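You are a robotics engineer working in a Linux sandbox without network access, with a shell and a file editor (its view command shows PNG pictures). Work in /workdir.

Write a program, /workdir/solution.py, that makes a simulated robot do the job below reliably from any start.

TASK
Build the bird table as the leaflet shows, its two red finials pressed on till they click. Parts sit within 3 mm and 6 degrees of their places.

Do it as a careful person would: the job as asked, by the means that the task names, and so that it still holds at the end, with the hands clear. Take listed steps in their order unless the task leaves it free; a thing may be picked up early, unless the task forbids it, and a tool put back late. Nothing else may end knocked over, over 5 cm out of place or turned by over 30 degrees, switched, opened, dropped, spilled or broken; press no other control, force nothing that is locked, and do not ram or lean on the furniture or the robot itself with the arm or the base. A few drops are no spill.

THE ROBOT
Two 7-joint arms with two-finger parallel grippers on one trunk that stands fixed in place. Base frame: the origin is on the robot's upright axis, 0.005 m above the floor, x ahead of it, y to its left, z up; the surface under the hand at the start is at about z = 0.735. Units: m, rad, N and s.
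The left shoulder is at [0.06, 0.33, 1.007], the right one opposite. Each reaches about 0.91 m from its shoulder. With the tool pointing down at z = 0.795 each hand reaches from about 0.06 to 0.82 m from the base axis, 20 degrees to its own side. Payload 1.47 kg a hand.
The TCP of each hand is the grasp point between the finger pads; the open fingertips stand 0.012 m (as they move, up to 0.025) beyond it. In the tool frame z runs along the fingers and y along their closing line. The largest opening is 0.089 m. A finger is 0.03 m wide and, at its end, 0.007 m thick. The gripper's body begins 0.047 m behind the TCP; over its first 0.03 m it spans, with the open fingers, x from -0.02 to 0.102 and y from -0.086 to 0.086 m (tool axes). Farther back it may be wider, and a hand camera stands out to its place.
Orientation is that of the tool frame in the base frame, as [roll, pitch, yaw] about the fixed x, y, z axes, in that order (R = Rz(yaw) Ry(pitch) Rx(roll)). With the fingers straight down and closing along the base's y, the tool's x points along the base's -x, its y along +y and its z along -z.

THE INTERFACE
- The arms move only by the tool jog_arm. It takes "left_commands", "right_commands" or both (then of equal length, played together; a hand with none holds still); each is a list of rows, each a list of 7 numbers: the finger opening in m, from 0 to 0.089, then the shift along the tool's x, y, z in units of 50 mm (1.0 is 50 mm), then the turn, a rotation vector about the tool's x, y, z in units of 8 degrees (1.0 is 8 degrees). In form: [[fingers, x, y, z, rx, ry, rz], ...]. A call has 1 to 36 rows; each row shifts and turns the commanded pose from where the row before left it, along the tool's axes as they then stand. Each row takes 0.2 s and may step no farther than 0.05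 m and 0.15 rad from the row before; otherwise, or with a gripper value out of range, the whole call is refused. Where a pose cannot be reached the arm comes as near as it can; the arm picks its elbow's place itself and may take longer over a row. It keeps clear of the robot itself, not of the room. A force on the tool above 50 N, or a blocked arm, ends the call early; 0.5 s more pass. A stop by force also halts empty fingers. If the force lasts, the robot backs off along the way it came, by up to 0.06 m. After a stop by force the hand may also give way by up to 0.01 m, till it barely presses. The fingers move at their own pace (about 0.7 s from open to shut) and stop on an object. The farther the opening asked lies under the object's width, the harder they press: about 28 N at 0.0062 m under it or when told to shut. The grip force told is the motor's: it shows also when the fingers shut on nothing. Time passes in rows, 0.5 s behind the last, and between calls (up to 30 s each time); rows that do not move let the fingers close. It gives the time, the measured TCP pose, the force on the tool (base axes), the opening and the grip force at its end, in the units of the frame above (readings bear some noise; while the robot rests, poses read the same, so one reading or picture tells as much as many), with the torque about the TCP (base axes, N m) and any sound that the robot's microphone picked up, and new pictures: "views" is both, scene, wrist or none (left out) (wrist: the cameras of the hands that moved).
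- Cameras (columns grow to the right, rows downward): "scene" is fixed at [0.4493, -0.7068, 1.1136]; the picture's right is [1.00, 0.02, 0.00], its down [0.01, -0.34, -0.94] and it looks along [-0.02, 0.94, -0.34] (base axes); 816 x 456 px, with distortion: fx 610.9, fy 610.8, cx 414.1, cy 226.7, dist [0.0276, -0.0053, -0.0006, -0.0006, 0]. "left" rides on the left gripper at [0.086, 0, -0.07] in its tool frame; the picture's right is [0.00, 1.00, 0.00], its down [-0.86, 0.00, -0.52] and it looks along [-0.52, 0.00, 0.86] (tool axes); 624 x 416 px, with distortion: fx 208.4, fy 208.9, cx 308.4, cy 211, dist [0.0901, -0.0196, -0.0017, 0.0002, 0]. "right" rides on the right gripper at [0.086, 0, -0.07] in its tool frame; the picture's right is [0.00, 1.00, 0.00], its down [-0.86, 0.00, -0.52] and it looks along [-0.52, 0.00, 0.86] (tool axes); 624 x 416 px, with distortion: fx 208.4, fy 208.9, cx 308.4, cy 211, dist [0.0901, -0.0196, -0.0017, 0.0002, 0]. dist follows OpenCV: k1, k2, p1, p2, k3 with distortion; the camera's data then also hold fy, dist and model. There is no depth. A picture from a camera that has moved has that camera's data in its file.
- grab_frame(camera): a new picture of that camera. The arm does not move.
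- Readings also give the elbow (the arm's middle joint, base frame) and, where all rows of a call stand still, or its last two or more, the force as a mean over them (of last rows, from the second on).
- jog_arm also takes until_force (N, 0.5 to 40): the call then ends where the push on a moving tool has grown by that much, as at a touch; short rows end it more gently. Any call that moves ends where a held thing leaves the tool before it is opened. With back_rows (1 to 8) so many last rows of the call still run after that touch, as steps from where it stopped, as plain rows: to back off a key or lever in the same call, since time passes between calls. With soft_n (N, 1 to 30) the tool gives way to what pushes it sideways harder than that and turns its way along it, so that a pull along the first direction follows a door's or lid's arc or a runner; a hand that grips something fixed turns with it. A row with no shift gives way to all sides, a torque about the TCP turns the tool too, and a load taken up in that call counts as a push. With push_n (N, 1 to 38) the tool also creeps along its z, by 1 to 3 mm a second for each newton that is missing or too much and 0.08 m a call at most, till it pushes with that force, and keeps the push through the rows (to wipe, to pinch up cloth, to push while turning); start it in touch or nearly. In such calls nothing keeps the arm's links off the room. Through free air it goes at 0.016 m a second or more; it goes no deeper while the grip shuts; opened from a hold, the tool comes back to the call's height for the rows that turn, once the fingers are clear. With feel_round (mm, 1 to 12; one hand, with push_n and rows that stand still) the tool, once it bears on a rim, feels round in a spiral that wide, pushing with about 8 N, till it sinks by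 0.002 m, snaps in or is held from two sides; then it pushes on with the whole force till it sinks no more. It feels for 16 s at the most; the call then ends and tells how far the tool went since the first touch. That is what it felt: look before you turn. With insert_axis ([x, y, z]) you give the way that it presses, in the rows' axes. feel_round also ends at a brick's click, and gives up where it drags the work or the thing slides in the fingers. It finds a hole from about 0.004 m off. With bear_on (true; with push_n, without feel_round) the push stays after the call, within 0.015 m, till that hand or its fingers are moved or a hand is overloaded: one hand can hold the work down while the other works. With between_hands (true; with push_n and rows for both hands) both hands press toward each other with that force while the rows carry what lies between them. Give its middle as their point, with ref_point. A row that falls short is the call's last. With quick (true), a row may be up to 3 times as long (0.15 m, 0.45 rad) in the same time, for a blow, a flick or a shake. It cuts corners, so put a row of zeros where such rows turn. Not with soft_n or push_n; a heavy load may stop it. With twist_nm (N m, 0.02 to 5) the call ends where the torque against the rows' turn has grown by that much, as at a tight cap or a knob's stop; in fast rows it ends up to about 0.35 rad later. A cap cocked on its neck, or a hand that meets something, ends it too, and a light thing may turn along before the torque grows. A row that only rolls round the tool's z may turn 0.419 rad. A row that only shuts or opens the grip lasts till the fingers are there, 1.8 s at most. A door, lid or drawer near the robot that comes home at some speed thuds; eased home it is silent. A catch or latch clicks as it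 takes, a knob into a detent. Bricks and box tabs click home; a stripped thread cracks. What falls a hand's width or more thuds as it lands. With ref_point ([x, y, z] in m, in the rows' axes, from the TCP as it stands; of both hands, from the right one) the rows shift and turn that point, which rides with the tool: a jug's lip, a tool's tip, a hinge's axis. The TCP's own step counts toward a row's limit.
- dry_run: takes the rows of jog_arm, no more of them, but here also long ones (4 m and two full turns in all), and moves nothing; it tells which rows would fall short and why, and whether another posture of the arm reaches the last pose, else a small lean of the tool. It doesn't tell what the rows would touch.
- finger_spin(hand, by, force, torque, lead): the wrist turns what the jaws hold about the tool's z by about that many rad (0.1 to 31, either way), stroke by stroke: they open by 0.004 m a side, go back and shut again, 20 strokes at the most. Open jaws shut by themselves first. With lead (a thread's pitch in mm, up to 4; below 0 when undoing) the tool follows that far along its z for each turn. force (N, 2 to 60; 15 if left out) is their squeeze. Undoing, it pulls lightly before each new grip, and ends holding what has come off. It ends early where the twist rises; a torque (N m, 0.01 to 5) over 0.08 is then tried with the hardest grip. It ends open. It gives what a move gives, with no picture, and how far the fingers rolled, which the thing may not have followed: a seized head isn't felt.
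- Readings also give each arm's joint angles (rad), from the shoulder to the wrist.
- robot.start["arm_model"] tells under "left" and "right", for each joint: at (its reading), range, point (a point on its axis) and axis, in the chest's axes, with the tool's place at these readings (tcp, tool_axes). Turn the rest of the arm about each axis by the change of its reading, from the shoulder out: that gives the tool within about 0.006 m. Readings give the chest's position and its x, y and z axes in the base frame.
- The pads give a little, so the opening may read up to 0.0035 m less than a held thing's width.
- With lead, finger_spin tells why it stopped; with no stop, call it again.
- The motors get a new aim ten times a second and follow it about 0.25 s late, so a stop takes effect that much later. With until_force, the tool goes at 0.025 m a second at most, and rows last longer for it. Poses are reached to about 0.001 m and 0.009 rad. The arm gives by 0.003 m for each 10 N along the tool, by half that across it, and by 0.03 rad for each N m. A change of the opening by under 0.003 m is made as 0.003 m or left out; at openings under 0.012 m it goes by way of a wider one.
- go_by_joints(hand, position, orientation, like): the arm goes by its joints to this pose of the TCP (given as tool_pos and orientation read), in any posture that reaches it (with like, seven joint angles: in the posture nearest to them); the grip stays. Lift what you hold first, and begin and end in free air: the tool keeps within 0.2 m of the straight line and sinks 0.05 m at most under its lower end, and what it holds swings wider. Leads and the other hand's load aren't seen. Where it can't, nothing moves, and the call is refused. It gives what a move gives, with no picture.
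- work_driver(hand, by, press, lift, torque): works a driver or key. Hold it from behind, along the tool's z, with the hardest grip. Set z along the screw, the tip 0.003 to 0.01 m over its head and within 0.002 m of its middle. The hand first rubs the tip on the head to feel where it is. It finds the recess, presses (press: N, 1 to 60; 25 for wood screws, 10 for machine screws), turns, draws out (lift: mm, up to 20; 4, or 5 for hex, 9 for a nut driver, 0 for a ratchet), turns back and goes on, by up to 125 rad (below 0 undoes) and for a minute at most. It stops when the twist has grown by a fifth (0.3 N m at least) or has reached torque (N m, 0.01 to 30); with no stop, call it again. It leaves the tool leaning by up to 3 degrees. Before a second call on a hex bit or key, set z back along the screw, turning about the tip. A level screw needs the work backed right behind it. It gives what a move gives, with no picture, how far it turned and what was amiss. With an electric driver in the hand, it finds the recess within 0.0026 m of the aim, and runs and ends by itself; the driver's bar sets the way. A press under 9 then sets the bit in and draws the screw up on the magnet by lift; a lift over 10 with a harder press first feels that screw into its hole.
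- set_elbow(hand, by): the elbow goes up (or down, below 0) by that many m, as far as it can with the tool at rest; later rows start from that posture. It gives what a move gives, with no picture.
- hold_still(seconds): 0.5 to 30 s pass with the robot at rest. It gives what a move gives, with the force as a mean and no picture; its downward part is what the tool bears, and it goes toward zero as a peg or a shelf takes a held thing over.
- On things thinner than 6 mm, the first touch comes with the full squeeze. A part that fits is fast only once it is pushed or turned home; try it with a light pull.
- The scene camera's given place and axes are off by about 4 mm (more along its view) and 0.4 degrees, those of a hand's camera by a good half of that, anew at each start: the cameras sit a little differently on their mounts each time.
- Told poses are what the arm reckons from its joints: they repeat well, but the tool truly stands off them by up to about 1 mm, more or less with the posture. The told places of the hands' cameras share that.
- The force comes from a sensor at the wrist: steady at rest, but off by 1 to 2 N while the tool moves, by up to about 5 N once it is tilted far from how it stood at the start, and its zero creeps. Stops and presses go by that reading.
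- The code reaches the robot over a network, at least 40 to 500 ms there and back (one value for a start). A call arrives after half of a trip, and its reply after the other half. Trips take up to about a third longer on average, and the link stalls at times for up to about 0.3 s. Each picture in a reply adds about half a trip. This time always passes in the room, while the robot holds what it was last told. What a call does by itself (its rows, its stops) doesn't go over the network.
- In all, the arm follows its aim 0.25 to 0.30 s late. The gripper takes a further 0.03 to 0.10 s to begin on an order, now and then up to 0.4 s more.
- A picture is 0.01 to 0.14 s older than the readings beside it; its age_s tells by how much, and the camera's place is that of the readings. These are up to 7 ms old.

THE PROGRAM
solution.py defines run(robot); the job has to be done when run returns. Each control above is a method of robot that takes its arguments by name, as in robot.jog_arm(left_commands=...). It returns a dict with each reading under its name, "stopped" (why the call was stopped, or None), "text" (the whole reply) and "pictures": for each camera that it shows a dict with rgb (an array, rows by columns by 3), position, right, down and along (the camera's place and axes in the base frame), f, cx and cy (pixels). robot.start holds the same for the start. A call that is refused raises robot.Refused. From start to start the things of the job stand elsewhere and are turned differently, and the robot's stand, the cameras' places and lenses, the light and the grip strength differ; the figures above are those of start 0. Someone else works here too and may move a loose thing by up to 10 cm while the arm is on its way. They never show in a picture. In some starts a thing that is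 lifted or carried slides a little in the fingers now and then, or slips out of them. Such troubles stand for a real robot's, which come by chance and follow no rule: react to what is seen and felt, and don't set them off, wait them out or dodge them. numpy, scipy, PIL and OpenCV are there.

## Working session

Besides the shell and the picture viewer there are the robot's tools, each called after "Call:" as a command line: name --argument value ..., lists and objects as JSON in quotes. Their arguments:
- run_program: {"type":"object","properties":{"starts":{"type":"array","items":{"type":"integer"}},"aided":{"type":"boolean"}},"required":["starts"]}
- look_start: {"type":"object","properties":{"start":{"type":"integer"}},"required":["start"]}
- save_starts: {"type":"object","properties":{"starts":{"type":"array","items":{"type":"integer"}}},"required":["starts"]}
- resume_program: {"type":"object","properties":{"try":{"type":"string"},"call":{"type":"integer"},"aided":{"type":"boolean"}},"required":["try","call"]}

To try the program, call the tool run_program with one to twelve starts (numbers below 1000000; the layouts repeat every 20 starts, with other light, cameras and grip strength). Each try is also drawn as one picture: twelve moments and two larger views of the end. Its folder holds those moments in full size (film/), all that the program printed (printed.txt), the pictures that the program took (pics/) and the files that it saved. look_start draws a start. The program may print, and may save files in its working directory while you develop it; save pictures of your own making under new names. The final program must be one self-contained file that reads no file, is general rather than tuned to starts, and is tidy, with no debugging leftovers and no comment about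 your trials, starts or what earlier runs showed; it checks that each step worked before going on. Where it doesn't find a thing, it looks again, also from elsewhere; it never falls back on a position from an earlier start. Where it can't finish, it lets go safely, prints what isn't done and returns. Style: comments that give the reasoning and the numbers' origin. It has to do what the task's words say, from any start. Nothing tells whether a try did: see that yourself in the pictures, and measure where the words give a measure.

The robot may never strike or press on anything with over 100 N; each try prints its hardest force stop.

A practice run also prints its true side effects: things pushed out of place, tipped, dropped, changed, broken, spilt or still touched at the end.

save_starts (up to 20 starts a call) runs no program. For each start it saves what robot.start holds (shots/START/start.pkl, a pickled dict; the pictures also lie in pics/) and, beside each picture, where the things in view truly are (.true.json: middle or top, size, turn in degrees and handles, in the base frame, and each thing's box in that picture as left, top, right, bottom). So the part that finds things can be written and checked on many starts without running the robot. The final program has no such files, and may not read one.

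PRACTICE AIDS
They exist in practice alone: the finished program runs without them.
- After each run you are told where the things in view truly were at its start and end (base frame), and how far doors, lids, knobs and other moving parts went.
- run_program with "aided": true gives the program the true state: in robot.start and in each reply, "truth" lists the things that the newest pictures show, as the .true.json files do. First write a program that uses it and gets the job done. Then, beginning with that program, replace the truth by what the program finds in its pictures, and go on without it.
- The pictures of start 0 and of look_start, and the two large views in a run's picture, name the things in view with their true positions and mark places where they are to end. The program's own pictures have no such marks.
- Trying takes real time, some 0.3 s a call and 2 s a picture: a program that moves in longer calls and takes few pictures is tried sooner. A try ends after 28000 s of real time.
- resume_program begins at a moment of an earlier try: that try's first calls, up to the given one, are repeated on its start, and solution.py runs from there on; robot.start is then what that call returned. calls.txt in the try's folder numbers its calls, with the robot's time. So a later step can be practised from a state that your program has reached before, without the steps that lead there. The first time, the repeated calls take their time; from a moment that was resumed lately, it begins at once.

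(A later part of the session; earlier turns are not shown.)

```bash
cd /workdir; ls; ls dev dev/src; wc -l dev/src/*.py; cat dev/mk.sh
```

```text
dev
pics
runs
shots
solution.py
start0
tmp
dev:
aim.py
base0.py
cr.py
dims.py
e11.py
ed.py
ev.sh
ex1.py
ex2.py
ex3.py
ex4.py
ex5.py
exB.py
exC.py
exD.py
exD2.py
exE.py
exF.py
expA.py
fd1.py
fd2.py
fitdims.py
kin0.py
lg.sh
mk.sh
off.py
pics.py
q.py
q2.py
rec.py
src
src_v1
src_v2
src_v3
t1.py
t10.py
t11.py
t12.py
t13.py
t14.py
t15.py
t16.py
t17.py
t18.py
t19.py
t2.py
t20.py
t21.py
t22.py
t23.py
t24.py
t25.py
t26.py
t27.py
t28.py
t29.py
t3.py
t4.py
t5.py
t6.py
t7.py
t8.py
t9.py
top.py
txt.py
util.py

dev/src:
10_geometry.py
20_shape.py
25_kit.py
30_view.py
35_fit.py
40_search.py
50_arm.py
60_bench.py
70_plan.py
80_build.py
    89 dev/src/10_geometry.py
   278 dev/src/20_shape.py
   199 dev/src/25_kit.py
   158 dev/src/30_view.py
   109 dev/src/35_fit.py
   151 dev/src/40_search.py
   222 dev/src/50_arm.py
   406 dev/src/60_bench.py
   327 dev/src/70_plan.py
   427 dev/src/80_build.py
  2366 total
#!/bin/bash
# dev build: sources + optional extra script + recorder
cd /workdir/dev; (echo "import os; os.environ['OPENBLAS_NUM_THREADS']='1'"; cat src/*.py "$@" rec.py) > ../solution.py; python -m pyflakes ../solution.py 2>/dev/null; python -c "import ast;ast.parse(open('../solution.py').read())"
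```

```bash
cd /workdir/dev; cat src/80_build.py | head -420
```

```text
# ----------------------------------------------------------------------------
# Handling the parts
# ----------------------------------------------------------------------------

GENTLE = 3.0       # N; just above the force sensor's error in motion
SEATED = 1.5 * MM  # the height at which a seated part is felt scatters by about 1 mm
GOLDEN_ANGLE = 137.5 * DEG


def reach_round(bench, arm, part, tool):
    """Bring the open fingers round a part.

    Where their tips come close to what it lies on, they feel for that, which corrects the part's
    height: the pictures may be 3 mm off in it, and a low part is squeezed out of a shallow grip.
    """
    others = [body for body in bench.bodies if body is not part]
    room = next((way for way in np.arange(1, 17) * MM / 4 if bench.clearance(
        arm.load_at(shift(-Z * way) @ tool)[0], MM, others) < 0), None)
    arm.line(tool @ shift(-Z * (HOVER - 0.01)))
    if (arm.feel(tool, 4 * MM, GENTLE)
            or room and arm.feel(shift(-Z * (room + 4 * MM)) @ tool, 1 * MM, GENTLE)):
        error = arm.T[2, 3] - tool[2, 3] + (room or np.inf)
        log("  touched", step_between(arm.T, tool) / spread(1, 1), "room", room and room / MM, "error", round(error / MM, 1))  # dev
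        if error > 4 * MM:
            raise Setback(f"the fingers met something by the {part.shape.name}")
        part.T = shift(Z * error) @ part.T
        tool = shift(Z * error) @ tool
    if room:
        arm.line(tool)


def take(bench, carry):
    """Grip a part and lift it, from the table or out of the other hand."""
    arm, part, giver = carry.arm, carry.part, bench.rig.other(carry.arm)
    part.T, views = carry.start, []
    if giver.held:
        bench.travel(giver, giver.carry.goal @ inverse(giver.held.T))
        look_at_load(bench, giver, [])
        part.T = giver.T @ giver.held.T @ inverse(giver.carry.goal) @ carry.start

    def sight():
        views.append(bench.rig.view(arm.side))
        if giver.held:
            fit(views, [Freedom([part], spread(1.5, 0.7))], [], 6)
            log("  in the air", support(views, [part], []), step_between(carry.start, part.T) / spread(1, 1))  # dev
        else:
            bench.confirm(views, part)
        return part.T @ carry.grip

    arm.set_jaws(carry.opening)
    hover = part.T @ carry.grip @ shift(-Z * HOVER)
    bench.travel(arm, hover)
    tool = sight()
    try:
        reach_round(bench, arm, part, tool)
        tool = sight()
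        arm.set_jaws(carry.width - 8 * MM)
        log("  gripped", round((arm.opening - carry.width) / MM, 1), step_between(arm.T, tool) / spread(1, 1), arm.force)  # dev
        if not arm.grips(carry.width):
            raise Setback(f"the fingers missed the {part.shape.name}")
    except Setback:
        arm.set_jaws(carry.opening)
        arm.line(hover)
        raise
    # Closing has centred the part between the pads and squared it up with them.
    left_over = step_between(arm.T, tool) * (1, 0, 1, 0, 1, 0)
    arm.held = Body(part.shape, nudged(pose(), left_over) @ inverse(carry.grip), arm)
    arm.carry = carry
    if giver.held:
        let_go(giver)
    else:
        bench.loose.remove(part)
        arm.line(shift(way_out(part.T) * 0.03) @ arm.aim, 10 * MM)
    check_load(bench, arm, [])


def look_at_load(bench, arm, views, proof=0.2):
    """Add a picture to views, and find from them all how the part sits in the fingers.

    Little of it shows, so a slide is believed only if it fits better by proof,
    and by more if it is neither up, down nor a turn between the pads.
    """
    views.append(bench.rig.view(arm.side))
    plain = [view.without(bench.bodies, [arm.held]) for view in views]
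    down = unit(-arm.T[2, :3] * (1, 0, 1))
    pads = shift(Z * (fingertip(arm.carry.width) - 8 * MM)) @ turn_onto(Z, down)
    note(held=(arm.held.shape.name, arm.held.T, arm.carry.width, len(views), len(bench.built)))  # dev

    def fitted(step, doubt, reach):
        body = Body(arm.held.shape, nudged(pads, step) @ inverse(pads) @ arm.held.T, arm)
        fit(plain, [Freedom([body], doubt, pads)], [], reach)
        sideways = step_between(pads, body.T @ inverse(arm.held.T) @ pads)[0]
        return support(plain, [body], [])[0] - 0.02 * abs(sideways) / MM, body.T

    steady = fitted(np.zeros(6), spread((0.2, 0.3, 0.02), 0.3), 3)
    slides = [(-3, 0), (3, 0), (0, -5), (0, 5)]
    if steady[0] < CONVINCING:
        slides += [(drop, 0) for drop in range(6, 34, 3)]
        slides += [(drop, side * angle) for drop in (0, 4) for side in (-1, 1) for angle in (9, 16, 24)]
    slid = max((fitted(spread(Z * drop, Y * angle), spread((1, 0.3, 3), (0.3, 5, 0.3)), 6)
                for drop, angle in slides), key=lambda option: option[0])
    rel = lambda T: step_between(pads, T @ inverse(arm.held.T) @ pads) / spread(1, 1)  # dev
    log("  in hand", round(steady[0], 2), rel(steady[1]), "loose", round(slid[0], 2), rel(slid[1]), "SLID" * bool(slid[0] > steady[0] + proof))  # dev
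    arm.held.T = slid[1] if slid[0] > steady[0] + proof else steady[1]


def check_load(bench, arm, views, proof=0.2):
    """Look at the held part; if it has slid far, it has to be put down and taken anew."""
    look_at_load(bench, arm, views, proof)
    if np.any(np.abs(step_between(arm.carry.grip, inverse(arm.held.T))) > spread(8, 12)):
        raise Mishap(f"the {arm.held.shape.name} has slid in the fingers")


def let_go(arm):
    arm.held = None
    arm.set_jaws(arm.carry.opening)
    arm.line(arm.aim @ shift(-Z * HOVER), 12 * MM)


def put_down(bench, arm, T):
    bench.travel(arm, shift(Z * 0.025) @ T @ inverse(arm.held.T))
    look_at_load(bench, arm, [])
    tool = T @ inverse(arm.held.T)
    if not arm.feel(shift(Z * 7 * MM) @ tool, 4 * MM, GENTLE):
        arm.feel(shift(-Z * 0.015) @ tool, 1 * MM, GENTLE)
    log("  put down", (arm.T - tool)[:3, 3] / MM)  # dev
    bench.loose.append(Body(arm.held.shape, T))
    let_go(arm)


def drag(bench, carry):
    """Draw a part along under the shut fingertips, whose rubber holds it better than the table."""
    arm, part, tool = carry.arm, carry.part, carry.start @ carry.grip
    arm.set_jaws(0)
    bench.travel(arm, shift(Z * 0.025) @ tool)
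    touched = arm.feel(shift(-Z * 7 * MM) @ tool, 1.5 * MM, GENTLE)
    log("  drag", touched, (arm.T - tool)[:3, 3] / MM, (carry.goal - carry.start)[:3, 3] / MM)  # dev
    if touched and arm.T[2, 3] < tool[2, 3] + 0.012:
        arm.line(shift(-Z * 2.5 * MM) @ arm.aim)  # that presses with about 4 N
        arm.feel(carry.goal @ inverse(carry.start) @ arm.aim, 4 * MM, 3 * GENTLE)
        log("  dragged", (arm.T - tool)[:3, 3] / MM, arm.force)  # dev
    arm.line(shift(Z * 0.02) @ arm.aim)
    arm.failures.append((tool, Setback.blame))  # should it not have moved
    bench.loose.remove(part)
    bench.hunt(part.shape, moved(carry.goal, part.shape.centre), 0)


def free_hand(bench, arm):
    """Put down what the hand still holds, on the nearest free spot that suits its grip."""
    if arm.held and not arm.grips(arm.carry.width):
        arm.held = None
    if not arm.held:
        return
    shape, grip = arm.held.shape, inverse(arm.held.T)
    rest = min(shape.rests, key=lambda rest: lean_cost(rest @ np.array(shape.twins) @ grip).min())
    for T in itertools.islice(free_spots(bench, arm.held, rest, [arm.T[:3, 3]]), 60):
        poses = T @ np.array(shape.twins)
        costs = lean_cost(poses @ grip) + arm.kinematics.strain(shift(Z * 0.03) @ poses @ grip)
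        T = poses[costs.argmin()]
        if costs.min() < np.inf and all(bench.clearance(body, MM) >= MM
                                        for body in approach(T @ grip, arm.carry.opening)):
            break
    else:
        T = arm.carry.start
    put_down(bench, arm, T)


class Insertion:
    """Setting the held part into its place.

    The fits are as close as the arm's own scatter, about 0.4 mm, so a part may land on a rim.
    It is then wiggled, and failing that lifted a little and tapped down at spots round about.
    A tenon is only tapped: urged over its rim, it pivots in the fingers and wedges in its hole.
    """

    ROUNDS, TAPS = 4, 10

    def __init__(self, bench, arm, place):
        self.bench, self.arm, self.place = bench, arm, place
        self.goal = bench.goal(place)
        self.twin = inverse(self.goal) @ arm.carry.goal
        self.has_tenon = place.shape in WITH_TENON

    def tool_at(self, height, aside=pose()):
        return self.goal @ shift(Z * height) @ aside @ self.twin @ inverse(self.arm.held.T)

    @property
    def height(self):
        """How far the part stands over its seat."""
        return (inverse(self.goal) @ self.arm.T @ self.arm.held.T @ inverse(self.twin))[2, 3]

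    def shifted(self, vector):
        """The tool's aim, shifted along the axes of the place."""
        return shift(self.goal[:3, :3] @ vector) @ self.arm.aim

    def line_up(self, proof):
        """Look at the part and its place together, on the way down to just over it."""
        bench, arm, hover, views = self.bench, self.arm, self.place.depth + 0.025, []
        bench.travel(arm, self.tool_at(hover))
        check_load(bench, arm, views)
        if not bench.follow_floor(views):
            bench.find_floor()
            self.goal, views = bench.goal(self.place), []
            bench.travel(arm, self.tool_at(hover))
        self.goal = bench.goal(self.place)
        if arm.feel(self.tool_at(self.place.depth + 7 * MM), 5 * MM, GENTLE):
            arm.line(self.tool_at(hover))
            raise Mishap(f"the {self.place.shape.name} met something over its place")
        check_load(bench, arm, views, proof)
        bench.follow_floor(views[-1:])
        self.goal = bench.locate(self.place, views)

    def lower(self):
        """Go down till the part bears on something, and tell whether that is its seat."""
        for force in (GENTLE, 2 * GENTLE):
            if not self.arm.feel(self.shifted(-Z * (self.height + 0.01)), 1 * MM, force):
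                raise Setback(f"the {self.place.shape.name} finds nothing to sit on")
            log("  down", force, (inverse(self.goal) @ self.arm.T @ self.arm.held.T @ inverse(self.twin))[:3, 3] / MM, self.arm.force)  # dev
            if self.has_tenon:
                return self.height < self.place.depth / 2
            if self.height < SEATED + CATCH * (self.place.shape is FINIAL):
                return True
        return False

    def wiggle(self):
        """Rub round in a spiral and back, aiming 2.5 mm too low, which presses with 4 N."""
        rows = np.arange(MOST_ROWS)
        radii = np.interp(rows, (0, 28, rows[-1]), (0, 1.4 * MM, 0))
        sunk = np.interp(rows, (-1, 3), (0, 2.5 * MM))
        path = np.c_[radii * np.cos(0.8 * rows), radii * np.sin(0.8 * rows), -sunk]
        log("  wiggle")  # dev
        self.arm.follow([self.shifted(vector) for vector in path])

    def spot(self, tap, pitch):
        """Taps lie on a sunflower spiral, narrow along the closing line where the camera is sure."""
        across = unit((inverse(self.goal) @ self.arm.T)[:3, 1] * (1, 1, 0))
        angle = tap * GOLDEN_ANGLE
        way = np.cos(angle) * np.cross(across, Z) + 0.6 * np.sin(angle) * across
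        return shift(pitch * np.sqrt(tap) * way) @ turn(Z * 0.25 * DEG * np.sin(1.7 * tap))

    def tap_round(self, pitch):
        # Nothing but the seat stops a part this low, though it may have slid in the fingers.
        engaged = min(self.place.depth / 2, 4.5 * MM)
        for tap in range(self.TAPS):
            over = self.height + 2.5 * MM if tap else self.place.depth + 4 * MM
            self.arm.follow([self.shifted(Z * (over - self.height)),
                             self.tool_at(over, self.spot(tap, pitch))])
            seated = self.lower()
            if not (seated or self.has_tenon) and (tap % 4 == 1 or self.height < engaged):
                self.wiggle()
                seated = self.lower() or self.height < engaged
            if seated:
                log("  TAPS", self.place.shape.name, tap + 1, round(self.height / MM, 1))  # dev
                return True
        return False

    def run(self):
        for round_ in range(self.ROUNDS):
            self.line_up(0.08 if round_ else 0.16)
            seated = False
            try:
                seated = self.tap_round((0.5 + 0.2 * round_) * MM * (-1) ** round_)
            finally:
                if not seated:
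                    rise = self.place.depth + 0.025 - self.height
                    self.arm.line(self.shifted(Z * rise), 4 * MM)
            if seated:
                return
        raise Setback(f"the {self.place.shape.name} does not go in")


def press_home(bench, T):
    """Press on the ball of the finial at T with shut fingertips, ever harder, till it clicks."""
    rig, (centre, radius) = bench.rig, FINIAL.knobs[0]
    tools = np.array([pointing_down(moved(T, centre), yaw * DEG, pitch * DEG)
                      @ shift(-Z * (radius + fingertip(0)))
                      for pitch in range(-30, 31, 10) for yaw in range(0, 360, 20)])
    free = [bench.clearance(Body(gripper_shape(0), shift(Z * 0.02) @ tool), 0.012) >= 0.012
            for tool in tools]
    costs = np.array([np.where(free, 6 * lean_cost(tools), np.inf) + arm.blame(tools)
                      + arm.kinematics.strain(shift(Z * 0.015) @ tools) for arm in rig.arms])
    hand, best = np.unravel_index(costs.argmin(), costs.shape)
    arm, tool = rig.arms[hand], tools[best]
    if costs[hand, best] == np.inf:
        raise Setback("no hand can press on the finial")
    arm.set_jaws(0)
    bench.travel(arm, shift(Z * 0.025) @ tool)
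    arm.line(shift(Z * 7 * MM) @ tool)
    for force in (GENTLE, 10, 16, 22, 28, 34, 40):  # push fits take up to 35 N
        bears = arm.feel(shift(-Z * 0.028) @ tool, 1.5 * MM, force)
        log("  press", force, round((arm.T[2, 3] - tool[2, 3]) / MM, 1), arm.force, rig.clicked)  # dev
        if rig.clicked or not bears:
            break
    arm.line(shift(Z * 0.035) @ tool)
    if not rig.clicked:
        arm.failures.append((tool, Setback.blame))
        raise Setback("the finial does not click")


# ----------------------------------------------------------------------------
# The job
# ----------------------------------------------------------------------------

class Builder:
    TURNS = 30  # for one place; a carry takes one, and a setback a second for looking again

    def __init__(self, robot):
        self.rig = Rig(robot)
        self.bench = Bench(self.rig)
        self.order = PLACES
        self.carry = None  # the one last begun

    def vacant(self):
        built = self.bench.built
        return [place for place in self.order if not (built and self.bench.occupant(place, built))]

    def survey(self):
        """Find everything, from other sides if need be. What still lacks is hunted for later."""
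        bench = self.bench
        for skew in (0, 20, -20, 40):
            try:
                bench.survey(skew * DEG)
            except Setback as setback:
                print(f"Looking again: {setback}.")
                log("SETBACK", setback)  # dev
                continue
            if len(bench.loose) >= len(PLACES) - abs(skew) / 10:
                # Within a step the far places come first, so the hand need not reach over parts.
                self.order = [place for step in STEPS
                              for place in sorted(step, key=lambda place: -bench.goal(place)[0, 3])]
                return
        raise Setback("the kit was not found")

    def advance(self, place):
        """Do the next thing towards filling a place."""
        bench, self.carry = self.bench, None
        part = bench.occupant(place, bench.loose)
        if not part:
            route = plan(bench, place)
            log("PLAN", place.shape.name, route.final, round(route.cost, 1), *[(c.arm.side, [int(np.degrees(np.arccos(np.clip(-(T @ c.grip)[2, 2], -1, 1)))) for T in (c.start, c.goal)], (c.grip[:3, 3] / MM).round().tolist()) for c in route.carries])  # dev
            for self.carry in route.carries:
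                if not self.carry.width:
                    drag(bench, self.carry)
                    return
                take(bench, self.carry)
            arm = self.carry.arm
            if not route.final:
                put_down(bench, arm, self.carry.goal)
                return
            self.rig.clicked = False
            Insertion(bench, arm, place).run()
            let_go(arm)
            if place.shape is FINIAL and self.rig.clicked:
                bench.loose.append(Body(FINIAL, bench.goal(place)))
            else:
                bench.inspect(arm, place)
            return
        if place.shape is FINIAL and not self.rig.clicked:
            press_home(bench, bench.goal(place))
        self.rig.clicked = False
        bench.loose.remove(part)
        bench.built.append(Body(place.shape, bench.goal(place)))
        for arm in self.rig.arms:
            arm.failures.clear()
        dump(bench, f"bench{len(bench.built) - 1}")  # dev

    def regroup(self, place, blame, skew):
        """After a setback: free the hands, and see how things stand where it happened."""
        bench = self.bench
        parts = [body for body in bench.loose if body.shape is place.shape]
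        spot = (bench.built[:1] + parts)[-1].centre
        if self.carry:
            carry, self.carry = self.carry, None
            failed = carry.goal if carry.arm.held else carry.start
            carry.arm.failures.append((failed @ carry.grip, blame))
            holder = next((arm for arm in self.rig.arms if arm.held), carry.arm)
            spot = moved(holder.T, Z * HOVER)
        for arm in self.rig.arms:
            free_hand(bench, arm)
        bench.review(spot, skew, 1)
        bench.hunt(place.shape, spot, skew + 40 * DEG)
        dump(bench, f"regroup{_REC.n}")  # dev

    def build(self):
        if not self.bench.built:  # dev
            self.survey()
        dump(self.bench, "bench")  # dev
        turns, trouble = collections.Counter(), None
        while self.vacant():
            place = self.vacant()[0]
            turns[id(place)] += 1
            if turns[id(place)] > self.TURNS:
                dump(self.bench, "stuck")  # dev
                raise Setback(f"the {place.shape.name} could not be brought into its place")
            try:
                if trouble:
                    self.regroup(place, trouble.blame, 25 * DEG * np.sin(turns[id(place)] - 2))
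                else:
                    self.advance(place)
                trouble = None
            except Setback as setback:
                print(f"Looking again: {setback}.")
                log("SETBACK", setback)  # dev
                trouble = setback
        self.bench.check_over()

    def stand_back(self):
        """Put down whatever is still held, and take the hands away."""
        for arm in sorted(self.rig.arms, key=lambda arm: not arm.held):
            try:
                free_hand(self.bench, arm)
                self.bench.park(arm)
            except Setback as setback:
                print(f"The {arm.side} hand stays where it is: {setback}.")


def run(robot):
    builder = Builder(robot)
    try:
        builder.build()
```

```bash
cd /workdir/dev; tail -8 src/80_build.py; cat src/50_arm.py
```

```text
        builder.build()
        print("The bird table is built, and both finials have clicked.")
    except Setback as setback:
        left = collections.Counter(place.shape.name for place in builder.vacant())
        print(f"Stopped, as {setback}. Not done:",
              ", ".join(f"{count} x {name}" for name, count in left.items()))
    finally:
        builder.stand_back()
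# ----------------------------------------------------------------------------
# The arms
# ----------------------------------------------------------------------------

CLEAR_HEIGHT = 1.07  # 7 cm over the leaflet, the tallest thing on the table
MOST_ROWS = 36       # that one call of jog_arm takes


class Setback(Exception):
    """A step did not work out; looking again and starting it anew may help."""

    blame = 3.0  # what is added to the cost of trying it in just the same way


class Mishap(Setback):
    """A setback that may well have come by chance."""

    blame = 0.6


class Kinematics:
    """One arm's geometry, from the robot's own model of it."""

    def __init__(self, start, side):
        model, chest = start["arm_model"][side], np.array(start["chest position"])
        self.zero = np.array(model["at"])
        self.low, self.high = np.transpose(model["range"])
        self.points, self.axes = model["point"] + chest, unit(np.array(model["axis"]))
        self.crosses = np.cross(np.eye(3), self.axes[:, None])  # for Rodrigues' formula
        rotation = Rotation.from_euler("xyz", start[side + "_orientation"]).as_matrix()
        self.tool = pose(rotation, model["tcp"] + chest)
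        self.shoulder = self.points[0]
        self.sense = np.sign(self.axes[0, 2])  # the arms mirror each other

    def chain(self, joints):
        """Tool poses, joint places and joint axes for rows of joint angles."""
        T = np.tile(np.eye(4), (len(joints), 1, 1))
        points, axes = np.zeros((2, len(joints), 7, 3))
        for i, angle in enumerate((joints - self.zero).T[..., None, None]):
            R = T[:, :3, :3]
            points[:, i], axes[:, i] = R @ self.points[i] + T[:, :3, 3], R @ self.axes[i]
            K = self.crosses[i]
            T[:, :3, :3] = R @ (np.eye(3) + np.sin(angle) * K + (1 - np.cos(angle)) * (K @ K))
            T[:, :3, 3] = points[:, i] - T[:, :3, :3] @ self.points[i]
        return T @ self.tool, points, axes

    def bearing(self, position):
        offset = position - self.shoulder
        return np.arctan2(offset[..., 1], offset[..., 0])

    def rough_postures(self, targets):
        joints = np.tile([0, 0.3, 0, 1.7, 0, 1.14, 0], (len(targets), 1))  # elbow up, tool down
        joints[:, 0] = self.sense * self.bearing(targets[:, :3, 3] - 0.2 * targets[:, :3, 2])
        roll = self.chain(joints)[0].transpose(0, 2, 1)[:, :3, :3] @ targets[:, :3, :3]
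        joints[:, 6] = self.sense * np.arctan2(roll[:, 1, 0] - roll[:, 0, 1],
                                               roll[:, 0, 0] + roll[:, 1, 1])
        return joints

    def postures(self, targets, near=None):
        """Joint angles for tool poses (elbow up, or near given ones), and which are in reach."""
        joints = self.rough_postures(targets) if near is None else np.tile(near, (len(targets), 1))
        for round_ in range(24):
            # The spare joint is spent on keeping the three rolling joints near their middles.
            pull = np.array([0, 0, 1, 0, 0.1, 0, 0.01]) * (2e-4 if round_ < 18 else 0)
            joints = np.clip(joints, self.low, self.high)
            tools, points, axes = self.chain(joints)
            twist = Rotation.from_matrix(targets[:, :3, :3] @ tools[:, :3, :3].transpose(0, 2, 1))
            error = np.hstack([targets[:, :3, 3] - tools[:, :3, 3], 0.3 * twist.as_rotvec()])
            J = np.concatenate([np.cross(axes, tools[:, None, :3, 3] - points), 0.3 * axes], 2)
            step = np.linalg.solve(J @ J.transpose(0, 2, 1) + np.diag(pull + 2e-4),
                                   J @ error[..., None] - (pull * joints)[..., None])[..., 0]
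            joints = joints + step / np.maximum(1, np.abs(step).max(1, keepdims=True) / 0.4)
        # The arm is straight at an elbow reading of 0.4.
        return np.clip(joints, self.low, self.high), (norm(error) < 0.5 * MM) & (joints[:, 3] > 0.6)

    def strain(self, targets):
        """A cost for each pose, growing as the arm stretches or a joint nears its stop."""
        joints, good = self.postures(targets)
        room = np.minimum(joints - self.low, self.high - joints).min(1)
        good &= (joints[:, 3] > 0.8) & (room > 0.2) & (np.abs(joints[:, 2]) < 0.7)
        cost = 3 * np.maximum(1.15 - joints[:, 3], 0) + 3 * np.maximum(0.5 - room, 0)
        return np.where(good, cost, np.inf)


class Arm:
    """One arm's readings and its plain moves."""

    def __init__(self, rig, side):
        self.rig, self.side = rig, side
        self.kinematics = Kinematics(rig.robot.start, side)
        self.mount = np.zeros(6)
        self.read(rig.robot.start)
        self.aim, self.jaws = self.T, WIDE_OPEN  # what the arm was last told
        self.held = self.carry = None            # its load, and the plan by which it took it
        self.failures = []                       # (tool pose, blame) of what went wrong
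        # It waits outside its own shoulder, higher than anything on the table.
        self.outward = np.sign(self.kinematics.shoulder[1])
        self.waiting_pose = pointing_down((0.33, 0.55 * self.outward, CLEAR_HEIGHT),
                                          -90 * DEG * self.outward)

    def read(self, reply):
        rotation = Rotation.from_euler("xyz", reply[self.side + "_orientation"]).as_matrix()
        self.T = pose(rotation, reply[self.side + "_tool_pos"])
        self.joints = np.array(reply[self.side + "_joint angles"])
        self.force = np.array(reply[self.side + "_wrist_force"])  # dev
        self.opening = reply[self.side + "_gripper_width"]

    def load_at(self, T):
        """The gripper and what it holds, as they would stand with the tool at T."""
        bodies = [Body(gripper_shape(round(self.opening / MM)), T)]
        return bodies + ([Body(self.held.shape, T @ self.held.T)] if self.held else [])

    def blame(self, tools):
        """The cost of earlier failures, which falls on all poses within 3 cm and 25 degrees."""
        return sum(blame * ((norm(tools[..., :3, 3] - failed[:3, 3]) < 0.03)
                            & ((tools[..., :3, :3] * failed[:3, :3]).sum((-1, -2)) > 2.8))
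                   for failed, blame in self.failures)

    def grips(self, width):
        return -3.5 * MM < self.opening - width < 2.5 * MM  # the pads give by up to 3.5 mm

    def check(self, amiss):
        """Raise if a move went wrong. The robot then aims at where the tool stands."""
        if amiss:
            self.rig.call("hold_still", seconds=1.5)  # emptied fingers shut, and what fell settles
            self.aim = self.T
        if self.held and self.opening < self.jaws + 1.5 * MM:
            raise Mishap(f"the {self.held.shape.name} slipped out of the fingers")
        if amiss:
            raise Setback(f"the {self.side} arm fell short")

    def swing(self, target, joints, halvings=2):
        """Go by the joints, which also brings a drifted elbow back up.

        The robot refuses a wide arc or cuts across it, so that is done in halves.
        """
        start, middle, end = self.kinematics.chain(np.linspace(self.joints, joints, 3))[0]
        if not halvings or norm((middle - (start + end) / 2)[:3, 3]) < 0.1:
            try:
                reply = self.rig.call(
                    "go_by_joints", hand=self.side, position=target[:3, 3].tolist(),
                    orientation=Rotation.from_matrix(target[:3, :3]).as_euler("xyz").tolist(),
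                    like=joints.tolist())
            except Setback:
                if not halvings:
                    raise
            else:
                self.aim = target
                self.check(reply["stopped"])
                return
        self.swing(middle, (self.joints + joints) / 2, halvings - 1)
        self.swing(target, joints, halvings - 1)

    def jog(self, steps, **options):
        rows = [[self.jaws, *map(float, step / spread(50, 8))] for step in steps]
        return self.rig.call("jog_arm", **{self.side + "_commands": rows}, **options)

    def follow(self, poses):
        reply = self.jog([step_between(a, b) for a, b in zip([self.aim] + poses, poses)])
        self.aim = poses[-1]
        self.check(reply["stopped"] or "out of reach" in reply["text"]
                   or np.any(np.abs(step_between(self.aim, self.T)) > spread(6, 2)))

    def steps_to(self, target, pace):
        way = step_between(self.aim, target)
        count = int(min(max(norm(way[:3]) / pace, norm(way[3:]) / 0.1) + 1, MOST_ROWS))
        return stations(self.aim, target, count)[1:]

    def line(self, target, pace=25 * MM):
        """Go straight, pace m a row."""
        self.follow(self.steps_to(target, pace))

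    def feel(self, target, pace, force):
        """Go straight till the push has grown by force (N), and tell whether it has."""
        start, poses = self.aim, self.steps_to(target, pace)
        reply = self.jog([step_between(a, b) for a, b in zip([start] + poses, poses)],
                         until_force=force)
        self.aim = target
        if reply["stopped"]:  # the robot then aims at the point of the line next to the tool
            way = step_between(start, target)
            gone = step_between(start, self.T)[:3] @ way[:3] / (way[:3] @ way[:3] + 1e-12)
            self.aim = nudged(start, way * gone)
        self.check("out of reach" in reply["text"])
        return bool(reply["stopped"])

    def set_jaws(self, opening):
        opening = float(np.clip(opening, 0, WIDE_OPEN))
        if opening != self.jaws:
            self.jaws = opening
            self.jog([np.zeros(6)])


class Rig:
    """The robot: its two arms, its cameras and its microphone."""

    def __init__(self, robot):
        self.robot = robot
        self.arms = [Arm(self, "left"), Arm(self, "right")]
        self.mounts = {"scene": np.zeros(6), **{arm.side: arm.mount for arm in self.arms}}
        self.clicked = False

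    def other(self, arm):
        return self.arms[arm is self.arms[0]]

    def call(self, control, **arguments):
        try:
            reply = getattr(self.robot, control)(**arguments)
        except self.robot.Refused as refusal:
            raise Setback(f"{control} was refused: {refusal}") from refusal
        for arm in self.arms:
            if arm.side + "_tool_pos" in reply:
                arm.read(reply)
        self.clicked |= any(sound in str(reply.get("heard")) for sound in ("click", "snap"))
        return reply

    def view(self, camera):
        reply = self.call("grab_frame", camera=camera)
        grippers = [arm.load_at(arm.T)[0] for arm in self.arms]
        return View(reply["pictures"][camera], self.mounts[camera],
                    {arm: arm.T for arm in self.arms}, grippers)
```

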